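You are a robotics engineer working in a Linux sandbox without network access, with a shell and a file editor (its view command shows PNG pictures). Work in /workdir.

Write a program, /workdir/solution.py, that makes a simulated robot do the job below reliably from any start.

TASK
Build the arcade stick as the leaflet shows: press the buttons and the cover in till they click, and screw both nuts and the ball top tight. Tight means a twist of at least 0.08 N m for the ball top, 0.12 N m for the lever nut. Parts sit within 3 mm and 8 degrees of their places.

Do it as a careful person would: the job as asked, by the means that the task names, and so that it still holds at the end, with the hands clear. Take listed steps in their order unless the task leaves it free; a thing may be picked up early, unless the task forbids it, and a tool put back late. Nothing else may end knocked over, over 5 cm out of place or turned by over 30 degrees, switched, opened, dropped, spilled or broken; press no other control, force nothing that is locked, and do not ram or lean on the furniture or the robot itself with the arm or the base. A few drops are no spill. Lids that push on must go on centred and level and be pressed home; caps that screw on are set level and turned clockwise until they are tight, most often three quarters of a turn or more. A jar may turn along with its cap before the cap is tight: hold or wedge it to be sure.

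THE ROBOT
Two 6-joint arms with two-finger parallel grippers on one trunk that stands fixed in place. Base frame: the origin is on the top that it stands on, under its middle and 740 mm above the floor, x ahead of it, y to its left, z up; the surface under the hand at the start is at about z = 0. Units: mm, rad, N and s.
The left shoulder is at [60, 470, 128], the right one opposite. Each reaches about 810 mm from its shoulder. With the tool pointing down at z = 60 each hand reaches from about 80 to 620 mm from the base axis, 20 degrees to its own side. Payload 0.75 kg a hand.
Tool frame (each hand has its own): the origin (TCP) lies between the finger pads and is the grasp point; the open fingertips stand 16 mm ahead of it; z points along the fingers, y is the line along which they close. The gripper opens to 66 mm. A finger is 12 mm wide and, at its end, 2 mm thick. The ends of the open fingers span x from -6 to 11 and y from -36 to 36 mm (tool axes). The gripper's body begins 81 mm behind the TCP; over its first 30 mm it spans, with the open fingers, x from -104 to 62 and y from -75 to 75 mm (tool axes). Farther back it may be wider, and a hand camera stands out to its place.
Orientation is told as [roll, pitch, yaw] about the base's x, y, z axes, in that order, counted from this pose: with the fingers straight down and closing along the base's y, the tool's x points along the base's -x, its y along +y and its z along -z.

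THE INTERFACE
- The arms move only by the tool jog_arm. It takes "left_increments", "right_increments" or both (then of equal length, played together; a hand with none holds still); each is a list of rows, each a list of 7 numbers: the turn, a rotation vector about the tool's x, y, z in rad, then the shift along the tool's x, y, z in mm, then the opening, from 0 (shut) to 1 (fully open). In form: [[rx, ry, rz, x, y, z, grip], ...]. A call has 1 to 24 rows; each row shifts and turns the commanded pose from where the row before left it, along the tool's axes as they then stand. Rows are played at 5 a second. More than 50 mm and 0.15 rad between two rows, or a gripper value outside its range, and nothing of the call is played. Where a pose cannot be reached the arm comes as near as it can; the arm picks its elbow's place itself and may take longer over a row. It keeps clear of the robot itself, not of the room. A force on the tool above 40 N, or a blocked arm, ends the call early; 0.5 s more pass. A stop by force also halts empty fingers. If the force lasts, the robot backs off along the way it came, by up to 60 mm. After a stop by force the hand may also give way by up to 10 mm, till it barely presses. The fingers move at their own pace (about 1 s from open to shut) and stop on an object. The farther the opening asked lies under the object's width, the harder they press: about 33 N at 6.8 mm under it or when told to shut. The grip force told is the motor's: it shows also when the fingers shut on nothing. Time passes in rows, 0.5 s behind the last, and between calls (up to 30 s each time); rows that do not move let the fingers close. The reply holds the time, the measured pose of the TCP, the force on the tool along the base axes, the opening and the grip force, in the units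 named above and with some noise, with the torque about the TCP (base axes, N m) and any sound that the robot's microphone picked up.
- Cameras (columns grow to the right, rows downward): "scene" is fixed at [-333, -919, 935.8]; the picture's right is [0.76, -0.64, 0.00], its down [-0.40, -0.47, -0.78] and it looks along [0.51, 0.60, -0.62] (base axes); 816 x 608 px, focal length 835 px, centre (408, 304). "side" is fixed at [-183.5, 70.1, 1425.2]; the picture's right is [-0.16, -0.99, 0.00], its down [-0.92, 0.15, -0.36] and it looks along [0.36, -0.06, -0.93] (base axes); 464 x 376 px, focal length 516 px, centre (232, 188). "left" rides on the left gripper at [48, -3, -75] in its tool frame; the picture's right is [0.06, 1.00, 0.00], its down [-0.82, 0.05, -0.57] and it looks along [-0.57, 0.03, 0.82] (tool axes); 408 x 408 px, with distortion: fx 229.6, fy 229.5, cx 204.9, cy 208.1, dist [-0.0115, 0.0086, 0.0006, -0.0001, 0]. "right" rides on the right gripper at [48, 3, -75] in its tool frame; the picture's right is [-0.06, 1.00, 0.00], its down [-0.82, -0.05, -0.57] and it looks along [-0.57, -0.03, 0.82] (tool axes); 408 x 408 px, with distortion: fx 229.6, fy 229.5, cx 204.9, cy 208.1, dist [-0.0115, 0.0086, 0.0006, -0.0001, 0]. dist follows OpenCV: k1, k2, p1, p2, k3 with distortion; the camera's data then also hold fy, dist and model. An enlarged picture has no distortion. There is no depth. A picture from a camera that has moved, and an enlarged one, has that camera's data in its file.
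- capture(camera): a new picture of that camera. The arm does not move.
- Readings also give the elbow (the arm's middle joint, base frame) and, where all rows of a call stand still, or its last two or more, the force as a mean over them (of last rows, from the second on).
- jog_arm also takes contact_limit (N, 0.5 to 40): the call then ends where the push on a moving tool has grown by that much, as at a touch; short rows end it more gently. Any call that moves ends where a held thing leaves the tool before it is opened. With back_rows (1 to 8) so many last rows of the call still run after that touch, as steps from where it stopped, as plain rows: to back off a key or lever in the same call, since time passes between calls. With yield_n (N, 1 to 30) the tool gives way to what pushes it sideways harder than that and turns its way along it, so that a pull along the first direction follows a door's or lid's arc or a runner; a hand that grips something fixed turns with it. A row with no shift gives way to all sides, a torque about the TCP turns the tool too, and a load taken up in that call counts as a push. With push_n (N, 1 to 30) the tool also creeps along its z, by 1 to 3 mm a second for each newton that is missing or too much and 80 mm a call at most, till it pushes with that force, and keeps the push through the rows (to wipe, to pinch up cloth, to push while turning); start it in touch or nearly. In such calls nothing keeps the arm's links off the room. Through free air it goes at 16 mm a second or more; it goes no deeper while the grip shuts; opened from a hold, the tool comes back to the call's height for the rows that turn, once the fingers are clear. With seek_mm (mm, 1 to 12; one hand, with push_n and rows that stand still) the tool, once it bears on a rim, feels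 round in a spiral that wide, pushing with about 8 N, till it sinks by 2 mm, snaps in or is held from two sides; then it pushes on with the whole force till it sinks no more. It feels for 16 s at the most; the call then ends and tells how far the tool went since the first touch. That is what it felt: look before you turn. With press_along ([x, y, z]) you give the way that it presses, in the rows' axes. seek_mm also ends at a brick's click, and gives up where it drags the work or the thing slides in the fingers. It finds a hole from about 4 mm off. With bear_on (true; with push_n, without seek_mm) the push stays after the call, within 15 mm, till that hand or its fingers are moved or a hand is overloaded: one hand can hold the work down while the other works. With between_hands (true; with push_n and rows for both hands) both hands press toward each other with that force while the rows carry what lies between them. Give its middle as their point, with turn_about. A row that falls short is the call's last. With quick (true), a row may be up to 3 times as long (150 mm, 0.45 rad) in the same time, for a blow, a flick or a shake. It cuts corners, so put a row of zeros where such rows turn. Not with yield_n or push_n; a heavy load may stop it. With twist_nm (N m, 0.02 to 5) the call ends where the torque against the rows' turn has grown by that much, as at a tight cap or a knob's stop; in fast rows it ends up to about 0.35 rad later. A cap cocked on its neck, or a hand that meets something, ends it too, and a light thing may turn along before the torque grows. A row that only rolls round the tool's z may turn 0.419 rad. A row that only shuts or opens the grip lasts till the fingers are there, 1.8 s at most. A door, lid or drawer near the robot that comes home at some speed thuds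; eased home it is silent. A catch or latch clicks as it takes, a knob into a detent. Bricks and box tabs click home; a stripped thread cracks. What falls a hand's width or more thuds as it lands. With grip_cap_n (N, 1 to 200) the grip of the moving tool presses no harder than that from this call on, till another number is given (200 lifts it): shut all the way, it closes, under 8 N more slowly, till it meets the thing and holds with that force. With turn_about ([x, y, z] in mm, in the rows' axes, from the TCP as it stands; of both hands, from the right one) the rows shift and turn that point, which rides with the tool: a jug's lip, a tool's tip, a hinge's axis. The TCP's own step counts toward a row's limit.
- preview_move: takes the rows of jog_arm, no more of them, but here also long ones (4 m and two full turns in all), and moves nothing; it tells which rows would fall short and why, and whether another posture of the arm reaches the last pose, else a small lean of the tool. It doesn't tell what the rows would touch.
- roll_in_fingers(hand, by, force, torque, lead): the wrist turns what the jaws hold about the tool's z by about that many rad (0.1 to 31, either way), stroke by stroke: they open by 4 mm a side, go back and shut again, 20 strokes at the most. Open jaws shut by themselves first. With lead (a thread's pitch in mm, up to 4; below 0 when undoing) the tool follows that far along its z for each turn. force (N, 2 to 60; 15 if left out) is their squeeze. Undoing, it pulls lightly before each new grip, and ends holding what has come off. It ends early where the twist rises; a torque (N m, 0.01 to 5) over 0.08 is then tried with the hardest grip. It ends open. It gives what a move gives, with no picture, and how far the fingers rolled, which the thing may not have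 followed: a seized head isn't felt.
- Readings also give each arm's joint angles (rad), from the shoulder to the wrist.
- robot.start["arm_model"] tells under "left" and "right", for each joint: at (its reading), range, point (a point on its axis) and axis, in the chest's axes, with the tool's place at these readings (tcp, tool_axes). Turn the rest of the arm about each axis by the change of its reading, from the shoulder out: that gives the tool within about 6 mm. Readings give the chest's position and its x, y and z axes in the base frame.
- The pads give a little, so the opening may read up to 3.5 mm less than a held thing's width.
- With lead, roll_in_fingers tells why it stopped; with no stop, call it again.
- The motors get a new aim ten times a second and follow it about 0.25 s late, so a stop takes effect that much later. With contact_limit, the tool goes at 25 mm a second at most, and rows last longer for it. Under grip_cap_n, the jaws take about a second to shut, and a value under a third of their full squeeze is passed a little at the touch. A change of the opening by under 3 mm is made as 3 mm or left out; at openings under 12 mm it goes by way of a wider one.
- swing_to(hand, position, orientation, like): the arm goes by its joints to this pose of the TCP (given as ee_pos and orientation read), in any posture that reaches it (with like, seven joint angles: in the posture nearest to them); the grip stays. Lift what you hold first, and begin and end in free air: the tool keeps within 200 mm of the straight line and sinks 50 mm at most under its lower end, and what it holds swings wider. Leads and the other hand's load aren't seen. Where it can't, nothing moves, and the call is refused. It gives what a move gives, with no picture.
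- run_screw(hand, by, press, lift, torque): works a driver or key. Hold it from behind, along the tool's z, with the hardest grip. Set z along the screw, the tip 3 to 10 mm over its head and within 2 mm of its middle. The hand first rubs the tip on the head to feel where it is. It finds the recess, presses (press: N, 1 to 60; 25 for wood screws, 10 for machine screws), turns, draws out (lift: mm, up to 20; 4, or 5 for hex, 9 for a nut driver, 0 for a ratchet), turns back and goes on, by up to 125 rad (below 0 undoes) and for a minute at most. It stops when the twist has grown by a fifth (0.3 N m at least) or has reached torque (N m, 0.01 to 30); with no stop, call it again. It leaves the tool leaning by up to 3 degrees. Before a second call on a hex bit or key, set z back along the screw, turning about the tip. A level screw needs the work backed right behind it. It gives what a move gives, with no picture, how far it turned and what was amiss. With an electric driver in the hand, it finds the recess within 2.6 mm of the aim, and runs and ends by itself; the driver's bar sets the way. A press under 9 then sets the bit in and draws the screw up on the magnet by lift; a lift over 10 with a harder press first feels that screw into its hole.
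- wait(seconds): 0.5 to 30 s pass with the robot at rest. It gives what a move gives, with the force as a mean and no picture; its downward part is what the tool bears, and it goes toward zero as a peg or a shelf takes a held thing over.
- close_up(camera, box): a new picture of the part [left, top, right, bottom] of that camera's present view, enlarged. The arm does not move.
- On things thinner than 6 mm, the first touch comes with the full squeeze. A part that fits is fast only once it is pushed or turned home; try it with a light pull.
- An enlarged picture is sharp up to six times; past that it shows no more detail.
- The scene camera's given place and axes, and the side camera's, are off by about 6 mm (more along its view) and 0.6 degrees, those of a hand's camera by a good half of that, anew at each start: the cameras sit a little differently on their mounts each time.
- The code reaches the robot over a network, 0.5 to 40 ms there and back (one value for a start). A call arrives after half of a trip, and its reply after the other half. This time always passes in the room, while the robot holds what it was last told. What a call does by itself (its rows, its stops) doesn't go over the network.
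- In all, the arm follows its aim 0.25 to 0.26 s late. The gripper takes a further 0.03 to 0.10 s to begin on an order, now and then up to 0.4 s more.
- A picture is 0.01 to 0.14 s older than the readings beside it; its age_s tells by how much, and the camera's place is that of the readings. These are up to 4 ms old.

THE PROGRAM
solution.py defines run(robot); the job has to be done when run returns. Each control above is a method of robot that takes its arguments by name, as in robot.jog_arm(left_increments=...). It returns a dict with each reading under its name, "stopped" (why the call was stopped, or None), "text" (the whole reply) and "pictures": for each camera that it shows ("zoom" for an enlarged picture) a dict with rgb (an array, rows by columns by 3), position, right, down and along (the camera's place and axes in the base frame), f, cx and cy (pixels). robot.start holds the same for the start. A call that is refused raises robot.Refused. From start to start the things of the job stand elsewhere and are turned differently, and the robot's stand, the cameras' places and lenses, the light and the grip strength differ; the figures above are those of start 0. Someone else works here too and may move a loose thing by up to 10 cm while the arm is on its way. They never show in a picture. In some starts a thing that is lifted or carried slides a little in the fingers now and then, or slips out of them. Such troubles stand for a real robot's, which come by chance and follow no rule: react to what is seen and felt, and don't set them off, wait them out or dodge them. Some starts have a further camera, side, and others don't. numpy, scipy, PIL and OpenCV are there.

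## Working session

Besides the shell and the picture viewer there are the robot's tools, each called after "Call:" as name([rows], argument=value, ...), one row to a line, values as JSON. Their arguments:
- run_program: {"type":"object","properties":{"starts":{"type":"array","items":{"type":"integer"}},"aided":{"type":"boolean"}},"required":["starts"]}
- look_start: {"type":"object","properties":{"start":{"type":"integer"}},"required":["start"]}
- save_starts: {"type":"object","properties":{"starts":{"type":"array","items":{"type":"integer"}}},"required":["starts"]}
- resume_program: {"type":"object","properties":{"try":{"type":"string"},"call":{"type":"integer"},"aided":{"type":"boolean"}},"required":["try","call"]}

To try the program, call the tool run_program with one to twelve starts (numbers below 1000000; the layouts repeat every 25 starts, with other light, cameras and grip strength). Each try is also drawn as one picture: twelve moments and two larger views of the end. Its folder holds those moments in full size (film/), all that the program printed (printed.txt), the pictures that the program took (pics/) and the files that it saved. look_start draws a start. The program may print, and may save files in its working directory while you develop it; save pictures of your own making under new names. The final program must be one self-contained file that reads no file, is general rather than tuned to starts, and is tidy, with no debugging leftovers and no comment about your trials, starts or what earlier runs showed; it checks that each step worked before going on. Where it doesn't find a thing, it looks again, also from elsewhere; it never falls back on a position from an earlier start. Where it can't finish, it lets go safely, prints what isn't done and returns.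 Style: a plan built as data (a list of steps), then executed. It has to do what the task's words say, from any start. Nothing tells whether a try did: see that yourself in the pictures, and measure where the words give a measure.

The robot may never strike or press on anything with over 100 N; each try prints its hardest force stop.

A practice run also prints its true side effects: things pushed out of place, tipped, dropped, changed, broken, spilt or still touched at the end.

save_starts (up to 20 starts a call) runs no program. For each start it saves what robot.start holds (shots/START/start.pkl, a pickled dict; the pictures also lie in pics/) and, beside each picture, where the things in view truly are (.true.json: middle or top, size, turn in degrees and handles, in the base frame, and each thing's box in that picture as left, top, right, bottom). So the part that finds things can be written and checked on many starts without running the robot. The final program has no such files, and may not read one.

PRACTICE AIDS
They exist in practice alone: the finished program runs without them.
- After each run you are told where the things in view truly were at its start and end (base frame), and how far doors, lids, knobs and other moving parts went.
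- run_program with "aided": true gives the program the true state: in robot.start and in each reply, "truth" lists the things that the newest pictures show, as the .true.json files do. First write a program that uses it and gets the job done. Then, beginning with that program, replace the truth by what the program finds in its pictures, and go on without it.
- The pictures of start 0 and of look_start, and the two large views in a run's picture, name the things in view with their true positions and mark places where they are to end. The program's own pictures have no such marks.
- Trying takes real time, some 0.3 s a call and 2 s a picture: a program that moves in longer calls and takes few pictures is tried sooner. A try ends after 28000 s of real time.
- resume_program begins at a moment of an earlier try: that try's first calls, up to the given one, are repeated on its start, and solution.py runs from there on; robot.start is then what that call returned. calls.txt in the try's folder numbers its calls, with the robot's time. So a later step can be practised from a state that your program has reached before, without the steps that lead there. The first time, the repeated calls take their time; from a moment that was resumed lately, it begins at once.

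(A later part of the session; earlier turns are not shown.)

```bash
cd /workdir && cat src/a_geometry.py src/b_vision.py
```

```text
"""Builds the arcade stick of the leaflet with two arms and their hand cameras.

Each arm first calibrates itself against the case.  Every part is then found, picked, measured
in the fingers, brought to its place on the case as the camera sees it, seated and checked.
Units are mm, rad, N and s; a pose is a 4 x 4 matrix.
"""
from contextlib import suppress
from copy import copy
from dataclasses import dataclass
from functools import cached_property, lru_cache
from itertools import islice

import cv2
import numpy as np
from scipy.optimize import least_squares
from scipy.spatial.transform import Rotation

DEG = np.pi / 180
DOWN = np.diag([-1.0, 1.0, -1.0])
UP = np.array([0.0, 0.0, 1.0])


class Trouble(Exception):
    """A step did not work out."""


class CaseLost(Trouble):
    """The case does not show where it is expected."""


# ---------------------------------------------------------------- poses

def turn(vector):
    return cv2.Rodrigues(np.array(vector, float))[0]


def turn_of(matrix):
    return Rotation.from_matrix(matrix[:3, :3]).as_rotvec()


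def pose(rotation, position):
    matrix = np.eye(4)
    matrix[:3, :3], matrix[:3, 3] = rotation, position
    return matrix


def shift(x, y, z):
    return pose(np.eye(3), (x, y, z))


def level(x, y, z, yaw=0.0):
    return pose(turn(UP * yaw), (x, y, z))


def raised(matrix, height):
    return shift(0, 0, height) @ matrix


def twist(step):
    """The pose of a shift (first three numbers) and a rotation vector (last three)."""
    return pose(turn(step[3:]), step[:3])


def twist_of(matrix):
    return np.r_[matrix[:3, 3], turn_of(matrix)]


def inverse(matrix):
    return pose(matrix[:3, :3].T, -matrix[:3, :3].T @ matrix[:3, 3])


def carry(matrix, points):
    return np.asarray(points, float) @ matrix[:3, :3].T + matrix[:3, 3]


def from_axes(axes, position):
    left, _, right = np.linalg.svd(np.array(axes, float).T)
    return pose(left @ right, position)


def tool_pose(position, yaw, pitch=0.0):
    """Fingers down; the camera looks along yaw, and a positive pitch leans the fingers that way."""
    return pose(turn(UP * yaw) @ turn((0, -pitch, 0)) @ DOWN, position)


def yaw_of(matrix):
    return np.arctan2(-matrix[0, 1], matrix[1, 1])


def tilt_of(matrix):
    return np.arccos(min(1.0, abs(matrix[2, 2])))


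def wrap(angle, period=2 * np.pi):
    return (angle + period / 2) % period - period / 2


def length(vectors):
    return np.linalg.norm(vectors, axis=-1)


def unit(vectors):
    return vectors / (length(vectors)[..., None] + 1e-12)


# ---------------------------------------------------------------- shapes

@dataclass
class Prism:
    """An upright box with rounded corners; a cylinder where the rounding takes the whole width."""
    wide: float
    deep: float
    low: float
    high: float
    rounding: float = 0.0
    x: float = 0.0
    y: float = 0.0
    bevel: float = 0.0      # of the upper edge

    @property
    def extent(self):
        return np.hypot(abs(self.x) + self.wide / 2, abs(self.y) + self.deep / 2)

    def distance(self, points):
        dx = np.abs(points[..., 0] - self.x) - self.wide / 2 + self.rounding
        dy = np.abs(points[..., 1] - self.y) - self.deep / 2 + self.rounding
        side = np.hypot(np.maximum(dx, 0), np.maximum(dy, 0)) + np.minimum(np.maximum(dx, dy), 0) - self.rounding
        cap = np.maximum(self.low - points[..., 2], points[..., 2] - self.high)
        apart = np.hypot(np.maximum(side, 0), np.maximum(cap, 0)) + np.minimum(np.maximum(side, cap), 0)
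        return np.maximum(apart, (side + points[..., 2] - self.high + self.bevel) / np.sqrt(2)) if self.bevel else apart

    def rim(self, z, step, inset=0.0):
        """Rows of point and tangent round the prism at a height, counterclockwise."""
        a, b, r = self.wide / 2 - self.rounding, self.deep / 2 - self.rounding, self.rounding - inset
        rows = []
        for k, (x, y) in enumerate(((a, b), (-a, b), (-a, -b), (a, -b))):
            t = (k + spread(r * np.pi / 2, step)) * np.pi / 2
            rows.append(np.c_[x + r * np.cos(t), y + r * np.sin(t), 0 * t, -np.sin(t), np.cos(t), 0 * t])
            out = np.array([-np.sin(k * np.pi / 2), np.cos(k * np.pi / 2), 0]) * r
            end = (-x, y, 0) if k % 2 == 0 else (x, -y, 0)
            rows.append(stroke(out + (x, y, 0), out + end, step))
        return np.vstack(rows) + (self.x, self.y, z, 0, 0, 0)

    def edges(self, eye, step):
        rows = [self.rim(self.high, step, self.bevel)]
        if self.bevel:
            rows.append(self.rim(self.high - self.bevel, step))
        if self.high > self.low:
            rows.append(self.rim(self.low, step))
            fine = self.rim(0.0, 0.25)
            facing = np.cross(fine[:, 3:], UP) @ eye > (np.cross(fine[:, 3:], UP) * fine[:, :3]).sum(1)
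            for x, y in fine[facing != np.roll(facing, 1), :2]:
                rows.append(stroke((x, y, self.low), (x, y, self.high - self.bevel), step))
        return np.vstack(rows)


@dataclass
class Sphere:
    radius: float
    z: float

    @property
    def high(self):
        return self.z + self.radius

    @property
    def extent(self):
        return self.radius

    def distance(self, points):
        return length(points - UP * self.z) - self.radius

    def edges(self, eye, step):
        sight = eye - UP * self.z
        ratio = self.radius / length(sight)
        across = unit(np.cross(sight, (0.1, 1.0, 0.2)))
        over = unit(np.cross(sight, across))
        t = 2 * np.pi * spread(2 * np.pi * self.radius, step)[:, None]
        ring = self.radius * np.sqrt(1 - ratio ** 2) * (np.cos(t) * across + np.sin(t) * over)
        return np.c_[UP * self.z + sight * ratio ** 2 + ring, np.cos(t) * over - np.sin(t) * across]


def cylinder(diameter, low, high, x=0.0, y=0.0, bevel=0.0):
    return Prism(diameter, diameter, low, high, diameter / 2, x, y, bevel)


def spread(size, step):
    count = int(size / step + 0.5)
    return (np.arange(count) + 0.5) / max(count, 1)


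def stroke(start, end, step):
    start, end = np.array(start, float), np.array(end, float)
    t = spread(length(end - start), step)[:, None]
    return np.c_[start + t * (end - start), 0 * t + unit(end - start)]


def distance_to(solids, points):
    return np.min([solid.distance(points) for solid in solids], axis=0)


def hidden(solids, eye, points):
    """Which points lie behind or in the solids, as seen from the eye."""
    along = np.r_[np.arange(0.0, 12, 0.75), np.arange(12.0, 70, 2)]
    rays = points[:, None] + along[:, None] * unit(eye - points)[:, None]
    return distance_to(solids, rays).min(1) < -0.15


# ---------------------------------------------------------------- pictures

class View:
    """A picture, its lens, and the pose of its camera."""

    def __init__(self, picture):
        self.rgb = picture["rgb"]
        self.focal = np.array([picture["f"], picture.get("fy", picture["f"])])
        self.centre = np.array([picture["cx"], picture["cy"]]) - 0.5
        self.dist = np.array(picture.get("dist", np.zeros(5)), float)
        self.told = from_axes([picture["right"], picture["down"], picture["along"]], picture["position"])
        self.pose = self.told
        self.joints = None
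        self.free = np.ones(self.rgb.shape[:2], np.float32)
        logs = np.log(cv2.GaussianBlur(self.rgb.astype(np.float32), (0, 0), 0.6) + 20)
        red, green, blue = cv2.split(logs)
        self.tones = np.dstack([(red + green + blue) / 3, 2 * (red - blue), 2 * green - red - blue])

    def pixels(self, points):
        """Where points given in the camera's frame show."""
        flat = points[..., :2] / np.maximum(points[..., 2:], 1)
        x, y = flat[..., :1], flat[..., 1:]
        r2 = np.minimum(x * x + y * y, 3)
        k1, k2, p1, p2, k3 = self.dist
        skew = np.concatenate([2 * p1 * x * y + p2 * (r2 + 2 * x * x), p1 * (r2 + 2 * y * y) + 2 * p2 * x * y], -1)
        return (flat * (1 + r2 * (k1 + r2 * (k2 + r2 * k3))) + skew) * self.focal + self.centre

    def sample(self, image, pixels, border=cv2.BORDER_REPLICATE):
        grid = np.atleast_3d(pixels.astype(np.float32)).reshape(len(pixels), -1, 2)
        values = cv2.remap(image, grid, None, cv2.INTER_LINEAR, borderMode=border)
        return values.reshape(pixels.shape[:-1] + image.shape[2:])

    def shows(self, points):
        """Which points of the camera's frame are in the picture and not behind the fingers."""
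        return (points[..., 2] > 20) & (self.sample(self.free, self.pixels(points), cv2.BORDER_CONSTANT) > 0.99)

    def cover(self, polygon, margin):
        corners = np.round(np.clip(self.pixels(polygon), -4000, 4000)).astype(np.int32)
        cv2.fillPoly(self.free, [corners], 0)
        cv2.polylines(self.free, [corners], True, 0, max(1, int(2 * margin)))


@dataclass
class Fit:
    """A model's pose in the camera's frame, with how well its edges were found."""
    seen: np.ndarray
    weight: np.ndarray
    matched: int
    tried: int

    @property
    def share(self):
        return self.matched / max(self.tried, 1)


def edge_pixels(view, rows, seen):
    """Where rows of point and tangent show, with the normals of their edges in the picture."""
    pixels = view.pixels(carry(seen, rows[:, :3]))
    along = unit(view.pixels(carry(seen, rows[:, :3] + 0.1 * rows[:, 3:6])) - pixels)
    return pixels, along[:, ::-1] * (-1, 1)


def find_edges(view, pixels, normals, contrast, reach):
    """The likeliest edge along each normal: its offset and how far it is to be trusted."""
    offsets = np.arange(-int(4 * reach) - 3, int(4 * reach) + 4) * 0.5
    tones = view.sample(view.tones, pixels[:, None] + offsets[:, None] * normals[:, None])
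    change, offsets = tones[:, 2:] - tones[:, :-2], offsets[1:-1]
    strength = np.where(contrast.any(1)[:, None], np.maximum((change * contrast[:, None]).sum(2), 0), length(change))
    peak = (strength[:, 1:-1] >= strength[:, :-2]) & (strength[:, 1:-1] > strength[:, 2:])
    score = (np.minimum(strength, 0.25 + 0.1 * strength) * np.exp(-0.5 * (offsets / reach) ** 2))[:, 1:-1] * peak
    row, best = np.arange(len(pixels)), score.argmax(1)
    before, top, after = (strength[row, best + k] for k in range(3))
    fine = 0.25 * np.clip((before - after) / (before - 2 * top + after - 1e-9), -1, 1)
    return offsets[best + 1] + fine, peak[row, best] * np.clip((top - 0.02) / 0.1, 0, 1)


def fit_edges(view, edges, prior, sigma, reaches, start=None):
    """Moves a model onto the picture's edges.

    edges(seen) gives rows of point, tangent and expected contrast in the model's frame; prior is the
    expected pose in the camera's frame, sigma its spread, and reaches are the search widths in pixels.
    """
    seen = prior if start is None else start
    stiffness = np.diag(1 / np.array(sigma, float) ** 2)
    rows = None
    for stage, reach in enumerate(reaches):
        if stage % 2 == 0:
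            rows = edges(seen)
        if len(rows) < 6:
            return Fit(seen, np.zeros((6, 6)), 0, len(rows))
        points = rows[:, :3]
        pixels, normals = edge_pixels(view, rows, seen)
        offsets, trust = find_edges(view, pixels, normals, rows[:, 6:], reach)
        goals = pixels + offsets[:, None] * normals
        for _ in range(3):
            spots = carry(seen, points)
            miss = ((view.pixels(spots) - goals) * normals).sum(1)
            pull = normals * view.focal / spots[:, 2:]
            pull = np.c_[pull, -(pull * spots[:, :2]).sum(1) / spots[:, 2]] @ seen[:3, :3]
            slope = np.c_[pull, np.cross(points, pull)]
            share = trust / (1 + (3 * miss / reach) ** 2) ** 2 / max(1, reach / 2) ** 2
            weight = slope.T @ (slope * share[:, None])
            gradient = slope.T @ (share * miss) + stiffness @ twist_of(inverse(prior) @ seen)
            seen = seen @ twist(-np.linalg.solve(weight + stiffness, gradient))
    return Fit(seen, weight, int(((trust > 0.15) & (np.abs(miss) < reaches[-1] / 2)).sum()), len(rows))


def with_contrast(rows, contrast=(0.0, 0.0, 0.0)):
    return np.c_[rows, np.tile(contrast, (len(rows), 1))]


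def flatten(view, seen, xs, ys):
    """The picture laid onto the plane z = 0 of a frame: its pixels, and where it is seen."""
    x, y = np.meshgrid(xs, ys)
    points = carry(seen, np.dstack([x, y, 0 * x]))
    return view.pixels(points), (view.shows(points) & (length(points) < 620)).astype(np.float32)


# ---------------------------------------------------------------- the case

CASE_HEIGHT = 50.0
LARGE_HOLES = [(-6, -17), (-6, -58), (35, -5), (35, -46), (76, -5), (76, -46), (117, -12), (117, -53)]
SMALL_HOLES = [(35, 62), (76, 62), (117, 62)]
BOARD_POCKET = Prism(76, 44, 0, 0, 0.01, -82, 62)
LEVER_POCKET = Prism(58, 58, 0, 0, 0.01, -92, -26)
STUDS = [(-92, 14), (-92, -66)]
CASE_BODY = Prism(300, 190, -CASE_HEIGHT, 0, 12)
CASE_SOLIDS = [CASE_BODY] + [cylinder(6.1, 0, 7.4, *stud, bevel=1.05) for stud in STUDS]
OPENINGS = ([cylinder(30.4, 0, 0, *hole) for hole in LARGE_HOLES]
            + [cylinder(24.4, 0, 0, *hole) for hole in SMALL_HOLES] + [BOARD_POCKET, LEVER_POCKET])
STRIPE = [(150, 43.7), (-24.5, 43.7), (-42.8, 19), (-42.8, -58), (-60.5, -74), (-150, -74),
          (-150, -83), (-59.5, -83), (-40.5, -65), (-40.5, 18), (-23.5, 34.8), (150, 34.8)]
LIGHTER, DARKER, LESS_ORANGE = (1.0, 0.0, 0.0), (-1.0, 0.0, 0.0), (-0.4, -0.9, 0.0)
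STRIPE_EDGES = [((148, 43.7), (-22, 43.7), DARKER), ((-22, 34.8), (148, 34.8), LESS_ORANGE),
                ((-61, -74), (-148, -74), DARKER), ((-148, -82.9), (-61, -82.9), LESS_ORANGE),
                ((-40.5, -56), (-40.5, 17), DARKER), ((-42.8, 17), (-42.8, -56), DARKER)]
CASE_EDGES = np.vstack([with_contrast(shape.rim(0, 2.5)) for shape in OPENINGS + [CASE_BODY]]
                       + [with_contrast(stroke((*a, 0), (*b, 0), 2.5), tone) for a, b, tone in STRIPE_EDGES])


def band_pass(image, known):
    def mean(width):
        return cv2.GaussianBlur(image * known, (0, 0), width) / (cv2.GaussianBlur(known, (0, 0), width) + 1e-3)
    return (mean(1) - mean(6)) * known


def case_pattern():
    """How warm the colours of the case's top are, in cells of 2 mm."""
    x, y = np.meshgrid(np.arange(-149.5, 150), np.arange(-94.5, 95))
    warmth = (distance_to(OPENINGS, np.dstack([x, y, 0 * x])) <= 0).astype(np.float32)
    cv2.fillPoly(warmth, [np.round(np.array(STRIPE) + (149.5, 94.5)).astype(np.int32)], 3)
    warmth = cv2.resize(warmth, None, fx=0.5, fy=0.5, interpolation=cv2.INTER_AREA)
    return band_pass(warmth, np.ones_like(warmth))


def search_case(view, seen, reach, yaws):
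    """Rough poses of the case near an expected one, the best match first."""
    pattern = case_pattern()
    found = []
    for yaw in yaws:
        for scale in (-0.06, 0.0, 0.06):
            trial = seen @ level(0, 0, scale * inverse(seen)[2, 3], yaw)
            pixels, known = flatten(view, trial, np.arange(-149.0 - reach, 150 + reach, 2),
                                    np.arange(-94.0 - reach, 95 + reach, 2))
            warmth = np.clip(band_pass(view.sample(view.tones, pixels)[..., 1], known), -0.5, 0.5)
            energy = ((cv2.matchTemplate(warmth ** 2, np.ones_like(pattern), cv2.TM_CCORR) + 5)
                      * (cv2.matchTemplate(known, pattern ** 2, cv2.TM_CCORR) + 50))
            _, score, _, (i, j) = cv2.minMaxLoc(cv2.matchTemplate(warmth, pattern, cv2.TM_CCORR) / np.sqrt(energy))
            found.append((score, trial @ shift(2 * i - reach, 2 * j - reach, 0)))
    return [trial for _, trial in sorted(found, key=lambda entry: -entry[0])]


def unhidden(rows, eye, covers):
    """The rows whose points no cover hides; covers are pairs of a pose and solids."""
    for place, solids in covers:
        into = inverse(place)
        points = carry(into, rows[:, :3])
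        near = np.flatnonzero(distance_to(solids, points) < 70)
        rows = np.delete(rows, near[hidden(solids, carry(into, eye), points[near])], 0)
    return rows


def fit_case(view, prior, sigma, reaches, fitted, covers=()):
    """Fits the case with the parts on it; covers are what else hides it, in its frame."""
    eye = inverse(prior)[:3, 3]
    rows = [CASE_EDGES] + [with_contrast(stud.edges(eye, 1.5)) for stud in CASE_SOLIDS[1:]]
    for thing in fitted:
        own = thing.kind.form.edges(carry(inverse(thing.pose), eye), 4)
        own = np.c_[carry(thing.pose, own[:, :3]), own[:, 3:] @ thing.pose[:3, :3].T]
        rows.append(with_contrast(own[own[:, 2] > 0.5]))
    rows = np.vstack(rows)
    covers = [(np.eye(4), CASE_SOLIDS[1:]), *covers] + [(thing.pose, thing.kind.form.solids) for thing in fitted]
    rows = unhidden(rows[view.shows(carry(prior, rows[:, :3]))], eye, covers)
    return fit_edges(view, lambda seen: rows[view.shows(carry(seen, rows[:, :3]))], prior, sigma, reaches)
```

```bash
cd /workdir && cat src/c_parts.py src/e_room.py
```

```text
# ---------------------------------------------------------------- the parts

@dataclass(eq=False)
class Form:
    """The shape of a part that stands on z = 0, and how the fingers take it."""
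    solids: list
    marks: list             # flat outlines on the solids, such as the mouths of holes
    outline: list           # flat outlines at one height, by which the part is searched for
    face: list              # points that show its colour
    grip_width: float
    grip_height: float
    grip_depth: float       # how far the fingertips reach below that height
    symmetry: float = 0.0   # the turn after which it looks the same; 0 where it is round
    grip_yaws: tuple = tuple(np.arange(0, 360, 15) * DEG)

    @property
    def radius(self):
        return length(self.outline[0].rim(0, 2)[:, :2]).max()

    @property
    def height(self):
        return max(solid.high for solid in self.solids)

    @cached_property
    def skin(self):
        eyes = [(300, 0, 0), (0, 300, 0), (0, 0, 300)]
        return np.vstack([solid.edges(np.array(eye, float), 8)[:, :3] for solid in self.solids for eye in eyes])

    def grasp(self, yaw, pitch):
        """The tool's pose on the part; the middle of the pads lies off the tool's axis."""
        rise = max(0.0, self.grip_depth * (np.cos(pitch) - 1) + 5 * abs(np.sin(pitch)))
        return tool_pose((0, 0, self.grip_height + rise), yaw, pitch) @ shift(-PAD_MIDDLE, 0, self.grip_depth - TIP)

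    def edges(self, eye, step):
        return visible_edges(self, tuple(5 * np.round(eye / 5)), round(step, 1))


@lru_cache(256)
def visible_edges(form, eye, step):
    rows = np.vstack([shape.edges(np.array(eye), step) for shape in form.solids + form.marks])
    return rows[~hidden(form.solids, np.array(eye), rows[:, :3])]


@dataclass(eq=False)
class Kind:
    name: str
    form: Form
    count: int
    hue: tuple = (-180, 180)
    saturation: tuple = (0.0, 1.0)
    brightness: tuple = (0.0, 99.0)     # compared with the ground round it

    def has_colour(self, colour, ground):
        hue, saturation, _ = cv2.cvtColor(np.float32([[colour]]) / 255, cv2.COLOR_RGB2HSV)[0, 0]
        values = (wrap(hue, 360), saturation, colour.sum() / (ground.sum() + 1))
        return all(low <= value <= high for value, (low, high) in zip(values, (self.hue, self.saturation, self.brightness)))


@dataclass(eq=False)
class Thing:
    kind: Kind
    pose: np.ndarray
    score: float = 1.0
    sharpness: float = 0.0  # pixels per mm in the picture that showed it

    @property
    def merit(self):
        return (self.score - 0.6) * min(self.sharpness, 2.0) ** 2

    @property
    def place(self):
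        return self.pose[:3, 3]

    def overlaps(self, other):
        return any(a.kind.form.outline[0].distance(carry(inverse(a.pose), b.place) * (1, 1, 0) + UP * a.kind.form.outline[0].high) < 4
                   for a, b in ((self, other), (other, self)))


def ring(diameter, z, x=0.0, y=0.0):
    return cylinder(diameter, z, z, x, y)


def spots(diameter, z):
    return ring(diameter, z).rim(z, diameter / 4)[:, :3]


def button(body):
    return Form([cylinder(body, 1.8, 17), cylinder(body + 4, 17, 21, bevel=1.1), cylinder(body - 4.6, 20, 25.3, bevel=0.75)],
                [ring(body - 3.7, 21)], [ring(body + 4, 19)], spots(body / 2, 25), body + 4, 18.5, 5.5)


LARGE, SMALL = button(29.7), button(23.7)
NUT = Kind("nut", Form([cylinder(15, 0, 3), cylinder(19.95, 3, 12, bevel=0.78)], [ring(6.5, 12)],
                       [ring(19.4, 11.5), ring(6.5, 11.5)], spots(13, 12), 20, 8, 3.5), 2, (22, 65), (0.3, 1))
SLEEVE = Kind("sleeve", Form([cylinder(13.2, 0, 32, bevel=0.63)], [ring(9.6, 32)], [ring(11.5, 32)],
                             np.r_[spots(11.4, 32), spots(11.4, 28), spots(11.4, 24)], 13, 24, 7), 1, (5, 35), (0.3, 1))
DISC = Kind("dust disc", Form([cylinder(37.8, 0, 2.4), cylinder(22, 3.5, 9)], [ring(14, 9)], [ring(37.8, 2)],
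                              np.r_[spots(30, 2.4), spots(18, 9)], 22, 6.5, 2.5), 1, saturation=(0, 0.45), brightness=(0, 0.95))
BALL = Kind("ball top", Form([Sphere(17.4, 16.6)], [], [ring(35.5, 16.6)], spots(18, 31), 35, 16.6, 8), 1, (-15, 14), (0.45, 1))
BOARD = Kind("encoder board",
             Form([Prism(73.9, 41.9, 1.1, 2.7, 2.3), Prism(16.1, 18, 2.7, 14.3, 0.5), Prism(5.1, 30, 2.7, 7.9, 0.1, 31),
                   Prism(5.1, 30, 2.7, 7.9, 0.1, -31)], [],
                  [Prism(74, 42, 5, 5, 2), Prism(5, 30, 5, 5, 0.1, 31), Prism(5, 30, 5, 5, 0.1, -31)],
                  [(x, y, 2.7) for x in (-20, -10, 10, 20) for y in (-16, 16)], 16, 10, 4.5, np.pi, (90 * DEG, -90 * DEG)),
             1, (110, 175), (0.15, 1))
COVER = Kind("cover", Form([Prism(81.5, 49.5, 7, 11, 3.2, bevel=1.05), Prism(74.6, 42, 0, 7, 1)], [],
                           [Prism(81.5, 49.5, 10, 10, 3)], spots(36, 11), 50, 8.5, 4, np.pi, (0, np.pi)), 1, (5, 35), (0.25, 1))
LEVER = Kind("lever unit",
             Form([Prism(54.5, 101.9, 27.3, 29.3, 6), Prism(55.8, 55.8, 0, 27.3, 1), cylinder(9, 29.3, 61.2, bevel=1.4),
                   cylinder(6.1, 61.2, 69.3, bevel=1)], [ring(7.2, 29.3, 0, 40), ring(7.2, 29.3, 0, -40)],
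                  [Prism(54.5, 102, 29, 29, 6), ring(7.2, 29, 0, 40), ring(7.2, 29, 0, -40)],
                  spots(44, 29.3), 9, 50, 9, np.pi), 1, saturation=(0, 0.35))
WHITE = Kind("white button", SMALL, 3, saturation=(0, 0.3), brightness=(1.1, 99))
RED = Kind("red button", LARGE, 2, (-15, 14), (0.3, 1))
YELLOW = Kind("yellow button", LARGE, 2, (35, 70), (0.25, 1))
GREEN = Kind("green button", LARGE, 2, (105, 160), (0.3, 1))
BLUE = Kind("blue button", LARGE, 2, (-165, -115), (0.3, 1))
KINDS = [BOARD, COVER, WHITE, RED, YELLOW, GREEN, BLUE, LEVER, NUT, SLEEVE, DISC, BALL]


def showing_edges(view, form, seen, covers):
    """The edges of a part that the picture can show; covers are in the camera's frame."""
    into = inverse(seen)
    rows = form.edges(into[:3, 3], max(0.7, 1.5 * seen[2, 3] / view.focal[0], form.radius / 25))
    rows = rows[view.shows(carry(seen, rows[:, :3]))]
    return with_contrast(unhidden(rows, into[:3, 3], [(into @ place, solids) for place, solids in covers]))


def fit_form(view, form, prior, sigma, reach, covers=(), start=None):
    """Fits a part, searching this many mm round where it is expected."""
    scale = view.focal[0] / prior[2, 3]
    finest = max(1.2, 0.55 * scale)
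    return fit_edges(view, lambda seen: showing_edges(view, form, seen, covers), prior, sigma,
                     np.geomspace(max(reach * scale, finest), finest, 6), start)


def search_form(view, form, prior, sigma, span, covers=(), start=None):
    """Fits a part from each shift, up to a span, that lays its rims on edges: they are easily taken for one another."""
    start = prior if start is None else start
    pixels, normals = edge_pixels(view, showing_edges(view, form, start, covers), start)
    shifts = np.dstack(np.meshgrid(*[np.linspace(-span, span, int(span / 0.15) + 1)] * 2))
    moved = (pixels + shifts[:, :, None] * view.focal / start[2, 3]).reshape(shifts.size // 2, -1, 2)
    change = length(view.sample(view.tones, moved + normals / 2) - view.sample(view.tones, moved - normals / 2))
    score = np.float32(change / (change + 0.05)).sum(1).reshape(shifts.shape[:2])
    peaks = score == cv2.dilate(score, np.ones((3, 3)))
    starts = [start] + [shift(x, y, 0) @ start for x, y in shifts[peaks][np.argsort(-score[peaks])[:4]]]
    fits = [fit_form(view, form, prior, sigma, 0.9, covers, start) for start in starts]
    return max(fits, key=lambda fit: fit.share - 0.015 * length((fit.seen - prior)[:3, 3]))


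def weigh(form, seen, prior, doubt, axes=None):
    """Weighs a fitted pose, whose distance rests on the part's size alone, against an expected one.

    doubt is the spread of the expected pose along the axes of a frame, or else along its own.
    """
    axes = (prior if axes is None else axes)[:3, :3]
    middle, expected = (carry(matrix, UP * form.outline[0].high) for matrix in (seen, prior))
    noise = 0.1 ** 2 * np.eye(3) + np.outer(middle, middle) * (0.003 + 0.1 / form.radius) ** 2
    doubt = axes @ np.diag(np.square(doubt)) @ axes.T
    return shift(*noise @ np.linalg.solve(doubt + noise, expected - middle)) @ seen


def direction_field(view, seen, xs, ys):
    """The direction of the picture's edges on a plane, as the cosine and sine of twice their angle."""
    pixels, known = flatten(view, seen, xs, ys)
    cell = (xs[1] - xs[0]) * view.focal[0] / abs(inverse(seen)[2, 3])
    tones = view.sample(cv2.GaussianBlur(view.tones, (0, 0), max(0.3, 0.4 * cell)), pixels)
    dx, dy = (cv2.Sobel(tones, cv2.CV_32F, k, 1 - k, scale=1 / 8) for k in (1, 0))
    weight = known / ((dx * dx + dy * dy).sum(2) + (0.03 * min(cell, 1.0)) ** 2)
    return (dx * dx - dy * dy).sum(2) * weight, 2 * (dx * dy).sum(2) * weight


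def match_outline(view, form, area):
    """Poses on the bench, within an area (least and greatest x and y), where a form's outline shows."""
    cell = float(np.clip(form.radius / 12, 1.0, 2.5))
    xs, ys = np.arange(area[0], area[2], cell), np.arange(area[1], area[3], cell)
    fields = direction_field(view, inverse(view.pose) @ shift(0, 0, form.outline[0].high + 2), xs, ys)
    rows = np.vstack([shape.rim(0, 0.5) for shape in form.outline])
    half = int(form.radius / cell) + 2
    yaws = np.arange(0, form.symmetry, 5 * DEG) if form.symmetry else [0.0]
    scores = []
    for yaw in yaws:
        i, j = np.round(carry(level(0, 0, 0, yaw), rows[:, :3])[:, :2] / cell + half).astype(int).T
        angle = 2 * (np.arctan2(rows[:, 4], rows[:, 3]) + yaw)
        score = 0
        for image, wave in zip(fields, (np.cos, np.sin)):
            kernel = np.zeros((2 * half + 1, 2 * half + 1), np.float32)
            np.add.at(kernel, (j, i), -wave(angle) / len(rows))
            score = score + cv2.filter2D(image, -1, kernel, borderType=cv2.BORDER_CONSTANT)
        scores.append(score)
    best = np.max(scores, axis=0)
    peaks = np.argwhere((best > 0.45) & (best == cv2.dilate(best, np.ones((half, half)))))
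    return [level(xs[i], ys[j], 0, yaws[np.argmax([score[j, i] for score in scores])]) for j, i in peaks]


def colours_of(view, form, seen):
    """The colour of a part's face and that of the ground round it."""
    around = form.outline[0].rim(0, 4)
    around = around[:, :3] + 8 * np.cross(around[:, 3:], UP) + UP * form.outline[0].high
    return [np.median(view.sample(view.rgb, view.pixels(carry(seen, points))), axis=0) for points in (form.face, around)]


def edge_score(view, rows, seen):
    """How well the picture's edges run along a model's, from -1 to 1."""
    rows = rows[view.shows(carry(seen, rows[:, :3]))]
    if len(rows) < 6:
        return 0.0
    pixels, normals = edge_pixels(view, rows, seen)
    across, with_ = (((view.sample(view.tones, pixels + way / 2) - view.sample(view.tones, pixels - way / 2)) ** 2).sum(1)
                     for way in (normals, normals[:, ::-1] * (-1, 1)))
    return float(np.mean((across - with_) / (across + with_ + 0.03 ** 2)))


def likeness(view, form, seen, in_view):
    """How much the picture shows a form at a pose; 0 where too little of it is in view."""
    eye = inverse(seen)[:3, 3]
    rows = form.edges(eye, 1.5)
    if view.shows(carry(seen, rows[:, :3])).mean() < in_view:
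        return 0.0
    return edge_score(view, rows, seen)


def judge(view, kind, seen, in_view):
    """How sure it is that a part of this kind shows at a pose."""
    if not kind.has_colour(*colours_of(view, kind.form, seen)):
        return 0.0
    score = likeness(view, kind.form, seen, in_view)
    # A red button has nearly the outline of the ball: it wins where the rim of its plunger shows.
    if kind is RED:
        return min(score, 0.2 + edge_score(view, LARGE.solids[-1].rim(LARGE.height, 1.5), seen))
    return min(score, 0.73) if kind is BALL else score


def detect(view, kinds, area, in_view=0.9):
    """The parts of these kinds that stand in an area of the bench."""
    found, into = [], inverse(view.pose)
    xs, ys = np.arange(area[0], area[2] + 9, 10), np.arange(area[1], area[3] + 9, 10)
    rows, columns = np.nonzero(flatten(view, into @ shift(0, 0, 15), xs, ys)[1])
    if len(rows) < 9:
        return found
    area = xs[columns.min()] - 10, ys[rows.min()] - 10, xs[columns.max()] + 10, ys[rows.max()] + 10
    for form in dict.fromkeys(kind.form for kind in kinds):
        alike = [kind for kind in kinds if kind.form is form]
        for rough in match_outline(view, form, area):
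            seen = into @ rough @ shift(0, 0, 2)
            if any(kind.has_colour(*colours_of(view, form, seen)) for kind in alike):
                spin = 3 * DEG if form.symmetry else 1e-4
                seen = fit_form(view, form, seen, (4, 4, 1.5, 0.3 * DEG, 0.3 * DEG, spin), 2.5).seen
                found += [Thing(kind, view.pose @ seen, judge(view, kind, seen, in_view), view.focal[0] / seen[2, 3])
                          for kind in alike]
    return [thing for thing in found if thing.score > 0.62]


# ---------------------------------------------------------------- the room

BENCH_AREA = np.array([-30.0, -640.0, 700.0, 660.0])
CASE_AREA = level(270, 0, CASE_HEIGHT, -90 * DEG)
TRAY_FLOOR, RIM_HEIGHT, RIM_WIDTH = 4.0, 12.3, 3.2
TRAY_SIZES = {1: np.array([272.6, 232.5]), -1: np.array([272.6, 210.8])}
LEAFLET_FOOT = Prism(190, 420, 0, 6)
LEAFLET_SHEET = pose(turn((0, 25 * DEG, 0)), (-95, 0, 0)), [Prism(60, 420, 0, 300, 0, 30)]
UNDER_THE_MAT = Prism(4000, 4000, -100, -8)
ROBOT_SOLIDS = [cylinder(104, 0, 75), Prism(80, 110, 0, 170, 20), cylinder(70, 0, 1500)] + [
    solid for y in (470, -470) for solid in (Prism(204, 204, 0, 22, 55, 60, y), cylinder(135, 0, 165, 60, y))]


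@dataclass
class Tray:
    pose: np.ndarray
    size: np.ndarray

    @cached_property
    def solids(self):
        (wide, deep), thick, high = self.size + 1, RIM_WIDTH + 1, RIM_HEIGHT + 0.5
        return [Prism(wide, deep, -20, -4)] + [
            solid for k in (-0.5, 0.5) for solid in (Prism(thick, deep, 0, high, 0, k * (wide - thick)),
                                                     Prism(wide, thick, 0, high, 0, 0, k * (deep - thick)))]

    def moved(self, x, y, spin):
        return Tray(self.pose @ level(x, y, 0, spin / self.size[0]), self.size)

    def rim(self):
        """Rows of point, tangent and contrast along both edges of the rim's bright top."""
        rows, signs = [], np.array([(1, 1), (-1, 1), (-1, -1), (1, -1), (1, 1)])
        for inset, contrast in ((0, DARKER), (RIM_WIDTH, LIGHTER)):
            corners = carry(self.pose, np.c_[signs * (self.size / 2 - inset), np.full(5, RIM_HEIGHT)])
            rows += [with_contrast(np.c_[np.linspace(a, b, 50)[2:-2], np.tile(unit(b - a), (46, 1))], contrast)
                     for a, b in zip(corners, corners[1:])]
        return np.vstack(rows)

    def fitted(self, views):
        """The tray, moved so that its rim lies where the pictures show it."""
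        def misses(values):
            points = self.moved(*values).rim()[:, :3]
            return np.concatenate([values / 5] + [
                ((view.pixels(carry(inverse(view.pose), points[shown])) - goals) * pull).sum(1) for view, shown, goals, pull in found])

        values = np.zeros(3)
        for reach in (7, 4, 2.5, 1.5):
            rows, found = self.moved(*values).rim(), []
            for view in views:
                into, scale = inverse(view.pose), 0.85 * view.focal[0] / view.pose[2, 3]
                shown = view.shows(carry(into, rows[:, :3])) & (length(carry(into, rows[:, :3])) < 500)
                if shown.sum() > 10:
                    pixels, normals = edge_pixels(view, rows[shown], into)
                    offsets, trust = find_edges(view, pixels, normals, rows[shown, 6:], reach * scale)
                    found.append((view, shown, pixels + offsets[:, None] * normals, normals * trust[:, None] * 2 / scale / reach))
            values = least_squares(misses, values, loss="cauchy", xtol=1e-3, ftol=1e-3).x
        return self.moved(*values)


def find_on_mat(mat, xs, ys, size, area):
    """The pose of the rectangle of this size, its middle within an area, that best explains a gap in the mat."""
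    half = int(length(np.array(size)) / 4) + 8
    x, y = np.meshgrid(*[2.0 * np.arange(-half, half + 1)] * 2)
    inside = np.outer((ys > area[1]) & (ys < area[3]), (xs > area[0]) & (xs < area[2]))
    best = []
    for yaw in np.arange(-20, 20.1, 0.5) * DEG:
        apart = Prism(*size, -99, 99).distance(carry(level(0, 0, 0, -yaw), np.dstack([x, y, 0 * x])))
        kernel = np.float32(apart * np.exp(-0.5 * (apart / 4) ** 2))
        _, score, _, (i, j) = cv2.minMaxLoc(cv2.filter2D(mat, -1, kernel, borderType=cv2.BORDER_CONSTANT) * inside)
        best.append((score, xs[i], ys[j], 0, yaw))
    return level(*max(best)[1:])


class Room:
    """What stands on and round the bench."""

    def __init__(self):
        self.case = CASE_AREA
        self.trays = []
        self.leaflet = None
        self.walls = []
        self.loose = []
        self.fitted = []    # their poses are given on the case

    def map_furniture(self, views):
        """Finds the trays, the leaflet and the walls where no picture shows the green mat."""
        xs, ys = np.arange(-60, 780, 2.0), np.arange(-700, 720, 2.0)
        green = np.full((len(ys), len(xs)), -9, np.float32)
        for view in (view for view in views if view.dist.any()):
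            pixels, known = flatten(view, inverse(view.pose), xs, ys)
            green = np.maximum(green, np.where(known > 0, view.sample(view.tones, pixels) @ np.float32([0, -0.25, 1]), -9))
        low, high = np.percentile(green[green > -9], (15, 75))
        mat = np.float32(np.clip(2 * (green - low) / (high - low) - 1, -0.7, 0.7) * (green > -9))
        for side, size in TRAY_SIZES.items():
            rough = find_on_mat(mat, xs, ys, size + 4, (200, side * 300 - 110, 400, side * 300 + 110))
            self.trays.append(Tray(rough, size).fitted(views))
        self.leaflet = find_on_mat(mat, xs, ys, (LEAFLET_FOOT.wide, LEAFLET_FOOT.deep), (480, -130, 680, 130))
        far, left = xs[np.cumsum(mat[np.abs(np.abs(ys) - 400) < 100].sum(0) * (xs > 550)).argmax()], \
            ys[np.cumsum(mat[:, np.abs(xs - 400) < 200].sum(1) * (ys > 480)).argmax()]
        self.walls = [Prism(400, 4000, 0, 2000, 0, far + 200), Prism(4000, 400, 0, 2000, 0, 0, left + 200)]

    def place_case(self, seen):
        self.case = level(*seen[:2, 3], CASE_HEIGHT, yaw_of(seen))

    def floor(self, place):
        on_tray = any(tray.solids[0].distance(carry(inverse(tray.pose), (*place[:2], -10))) < -2 for tray in self.trays)
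        return TRAY_FLOOR if on_tray else 0.0

    def parts(self, kind):
        return [thing for thing in self.loose if thing.kind is kind]

    def surplus(self):
        """The loose things of those kinds of which the map holds more than there are."""
        kinds = [thing.kind for thing in self.loose + self.fitted]
        return [thing for thing in self.loose if kinds.count(thing.kind) > thing.kind.count]

    def on_case(self):
        return [(thing.pose, thing.kind.form.solids) for thing in self.fitted]

    def furniture(self):
        bodies = [(np.eye(4), ROBOT_SOLIDS + self.walls), (np.eye(4), [UNDER_THE_MAT]), (self.case, CASE_SOLIDS)]
        if self.leaflet is not None:
            bodies += [(self.leaflet, [LEAFLET_FOOT]), (self.leaflet @ LEAFLET_SHEET[0], LEAFLET_SHEET[1])]
        return bodies + [(self.case @ place, solids) for place, solids in self.on_case()]

    def obstacles(self, apart_from=None):
        return (self.furniture() + [(tray.pose, tray.solids) for tray in self.trays]
                + [(thing.pose, thing.kind.form.solids) for thing in self.loose if thing is not apart_from])

    def in_sight(self, eye, place):
        ray = place + np.arange(0, 300, 3.0)[:, None] * unit(eye - place)
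        return clearance(self.furniture(), ray[ray[:, 2] < eye[2]], 0.0) > 0

    def add(self, view, things):
        """Enters sightings in the map; of two at one place the surer one stays."""
        for thing in things:
            thing.pose = level(*thing.place[:2], self.floor(thing.place), yaw_of(thing.pose))
            rivals = [other for other in self.loose if thing.overlaps(other)]
            if (self.in_sight(view.pose[:3, 3], thing.place + UP * min(thing.kind.form.height, 30))
                    and all(thing.merit > other.merit for other in rivals)):
                self.loose = [other for other in self.loose if other not in rivals] + [thing]


def clearance(bodies, points, margins):
    """How far, up to 25 mm, points keep from the bodies beyond their margins."""
    margins = np.broadcast_to(margins, len(points))
    least = 25.0
    for place, solids in bodies:
        local = carry(inverse(place), points)
        near = ((local[:, 2] - margins < max(solid.high for solid in solids) + least)
                & (np.hypot(local[:, 0], local[:, 1]) - margins < max(solid.extent for solid in solids) + least))
        if near.any():
            least = min(least, (distance_to(solids, local[near]) - margins[near]).min())
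    return least
```

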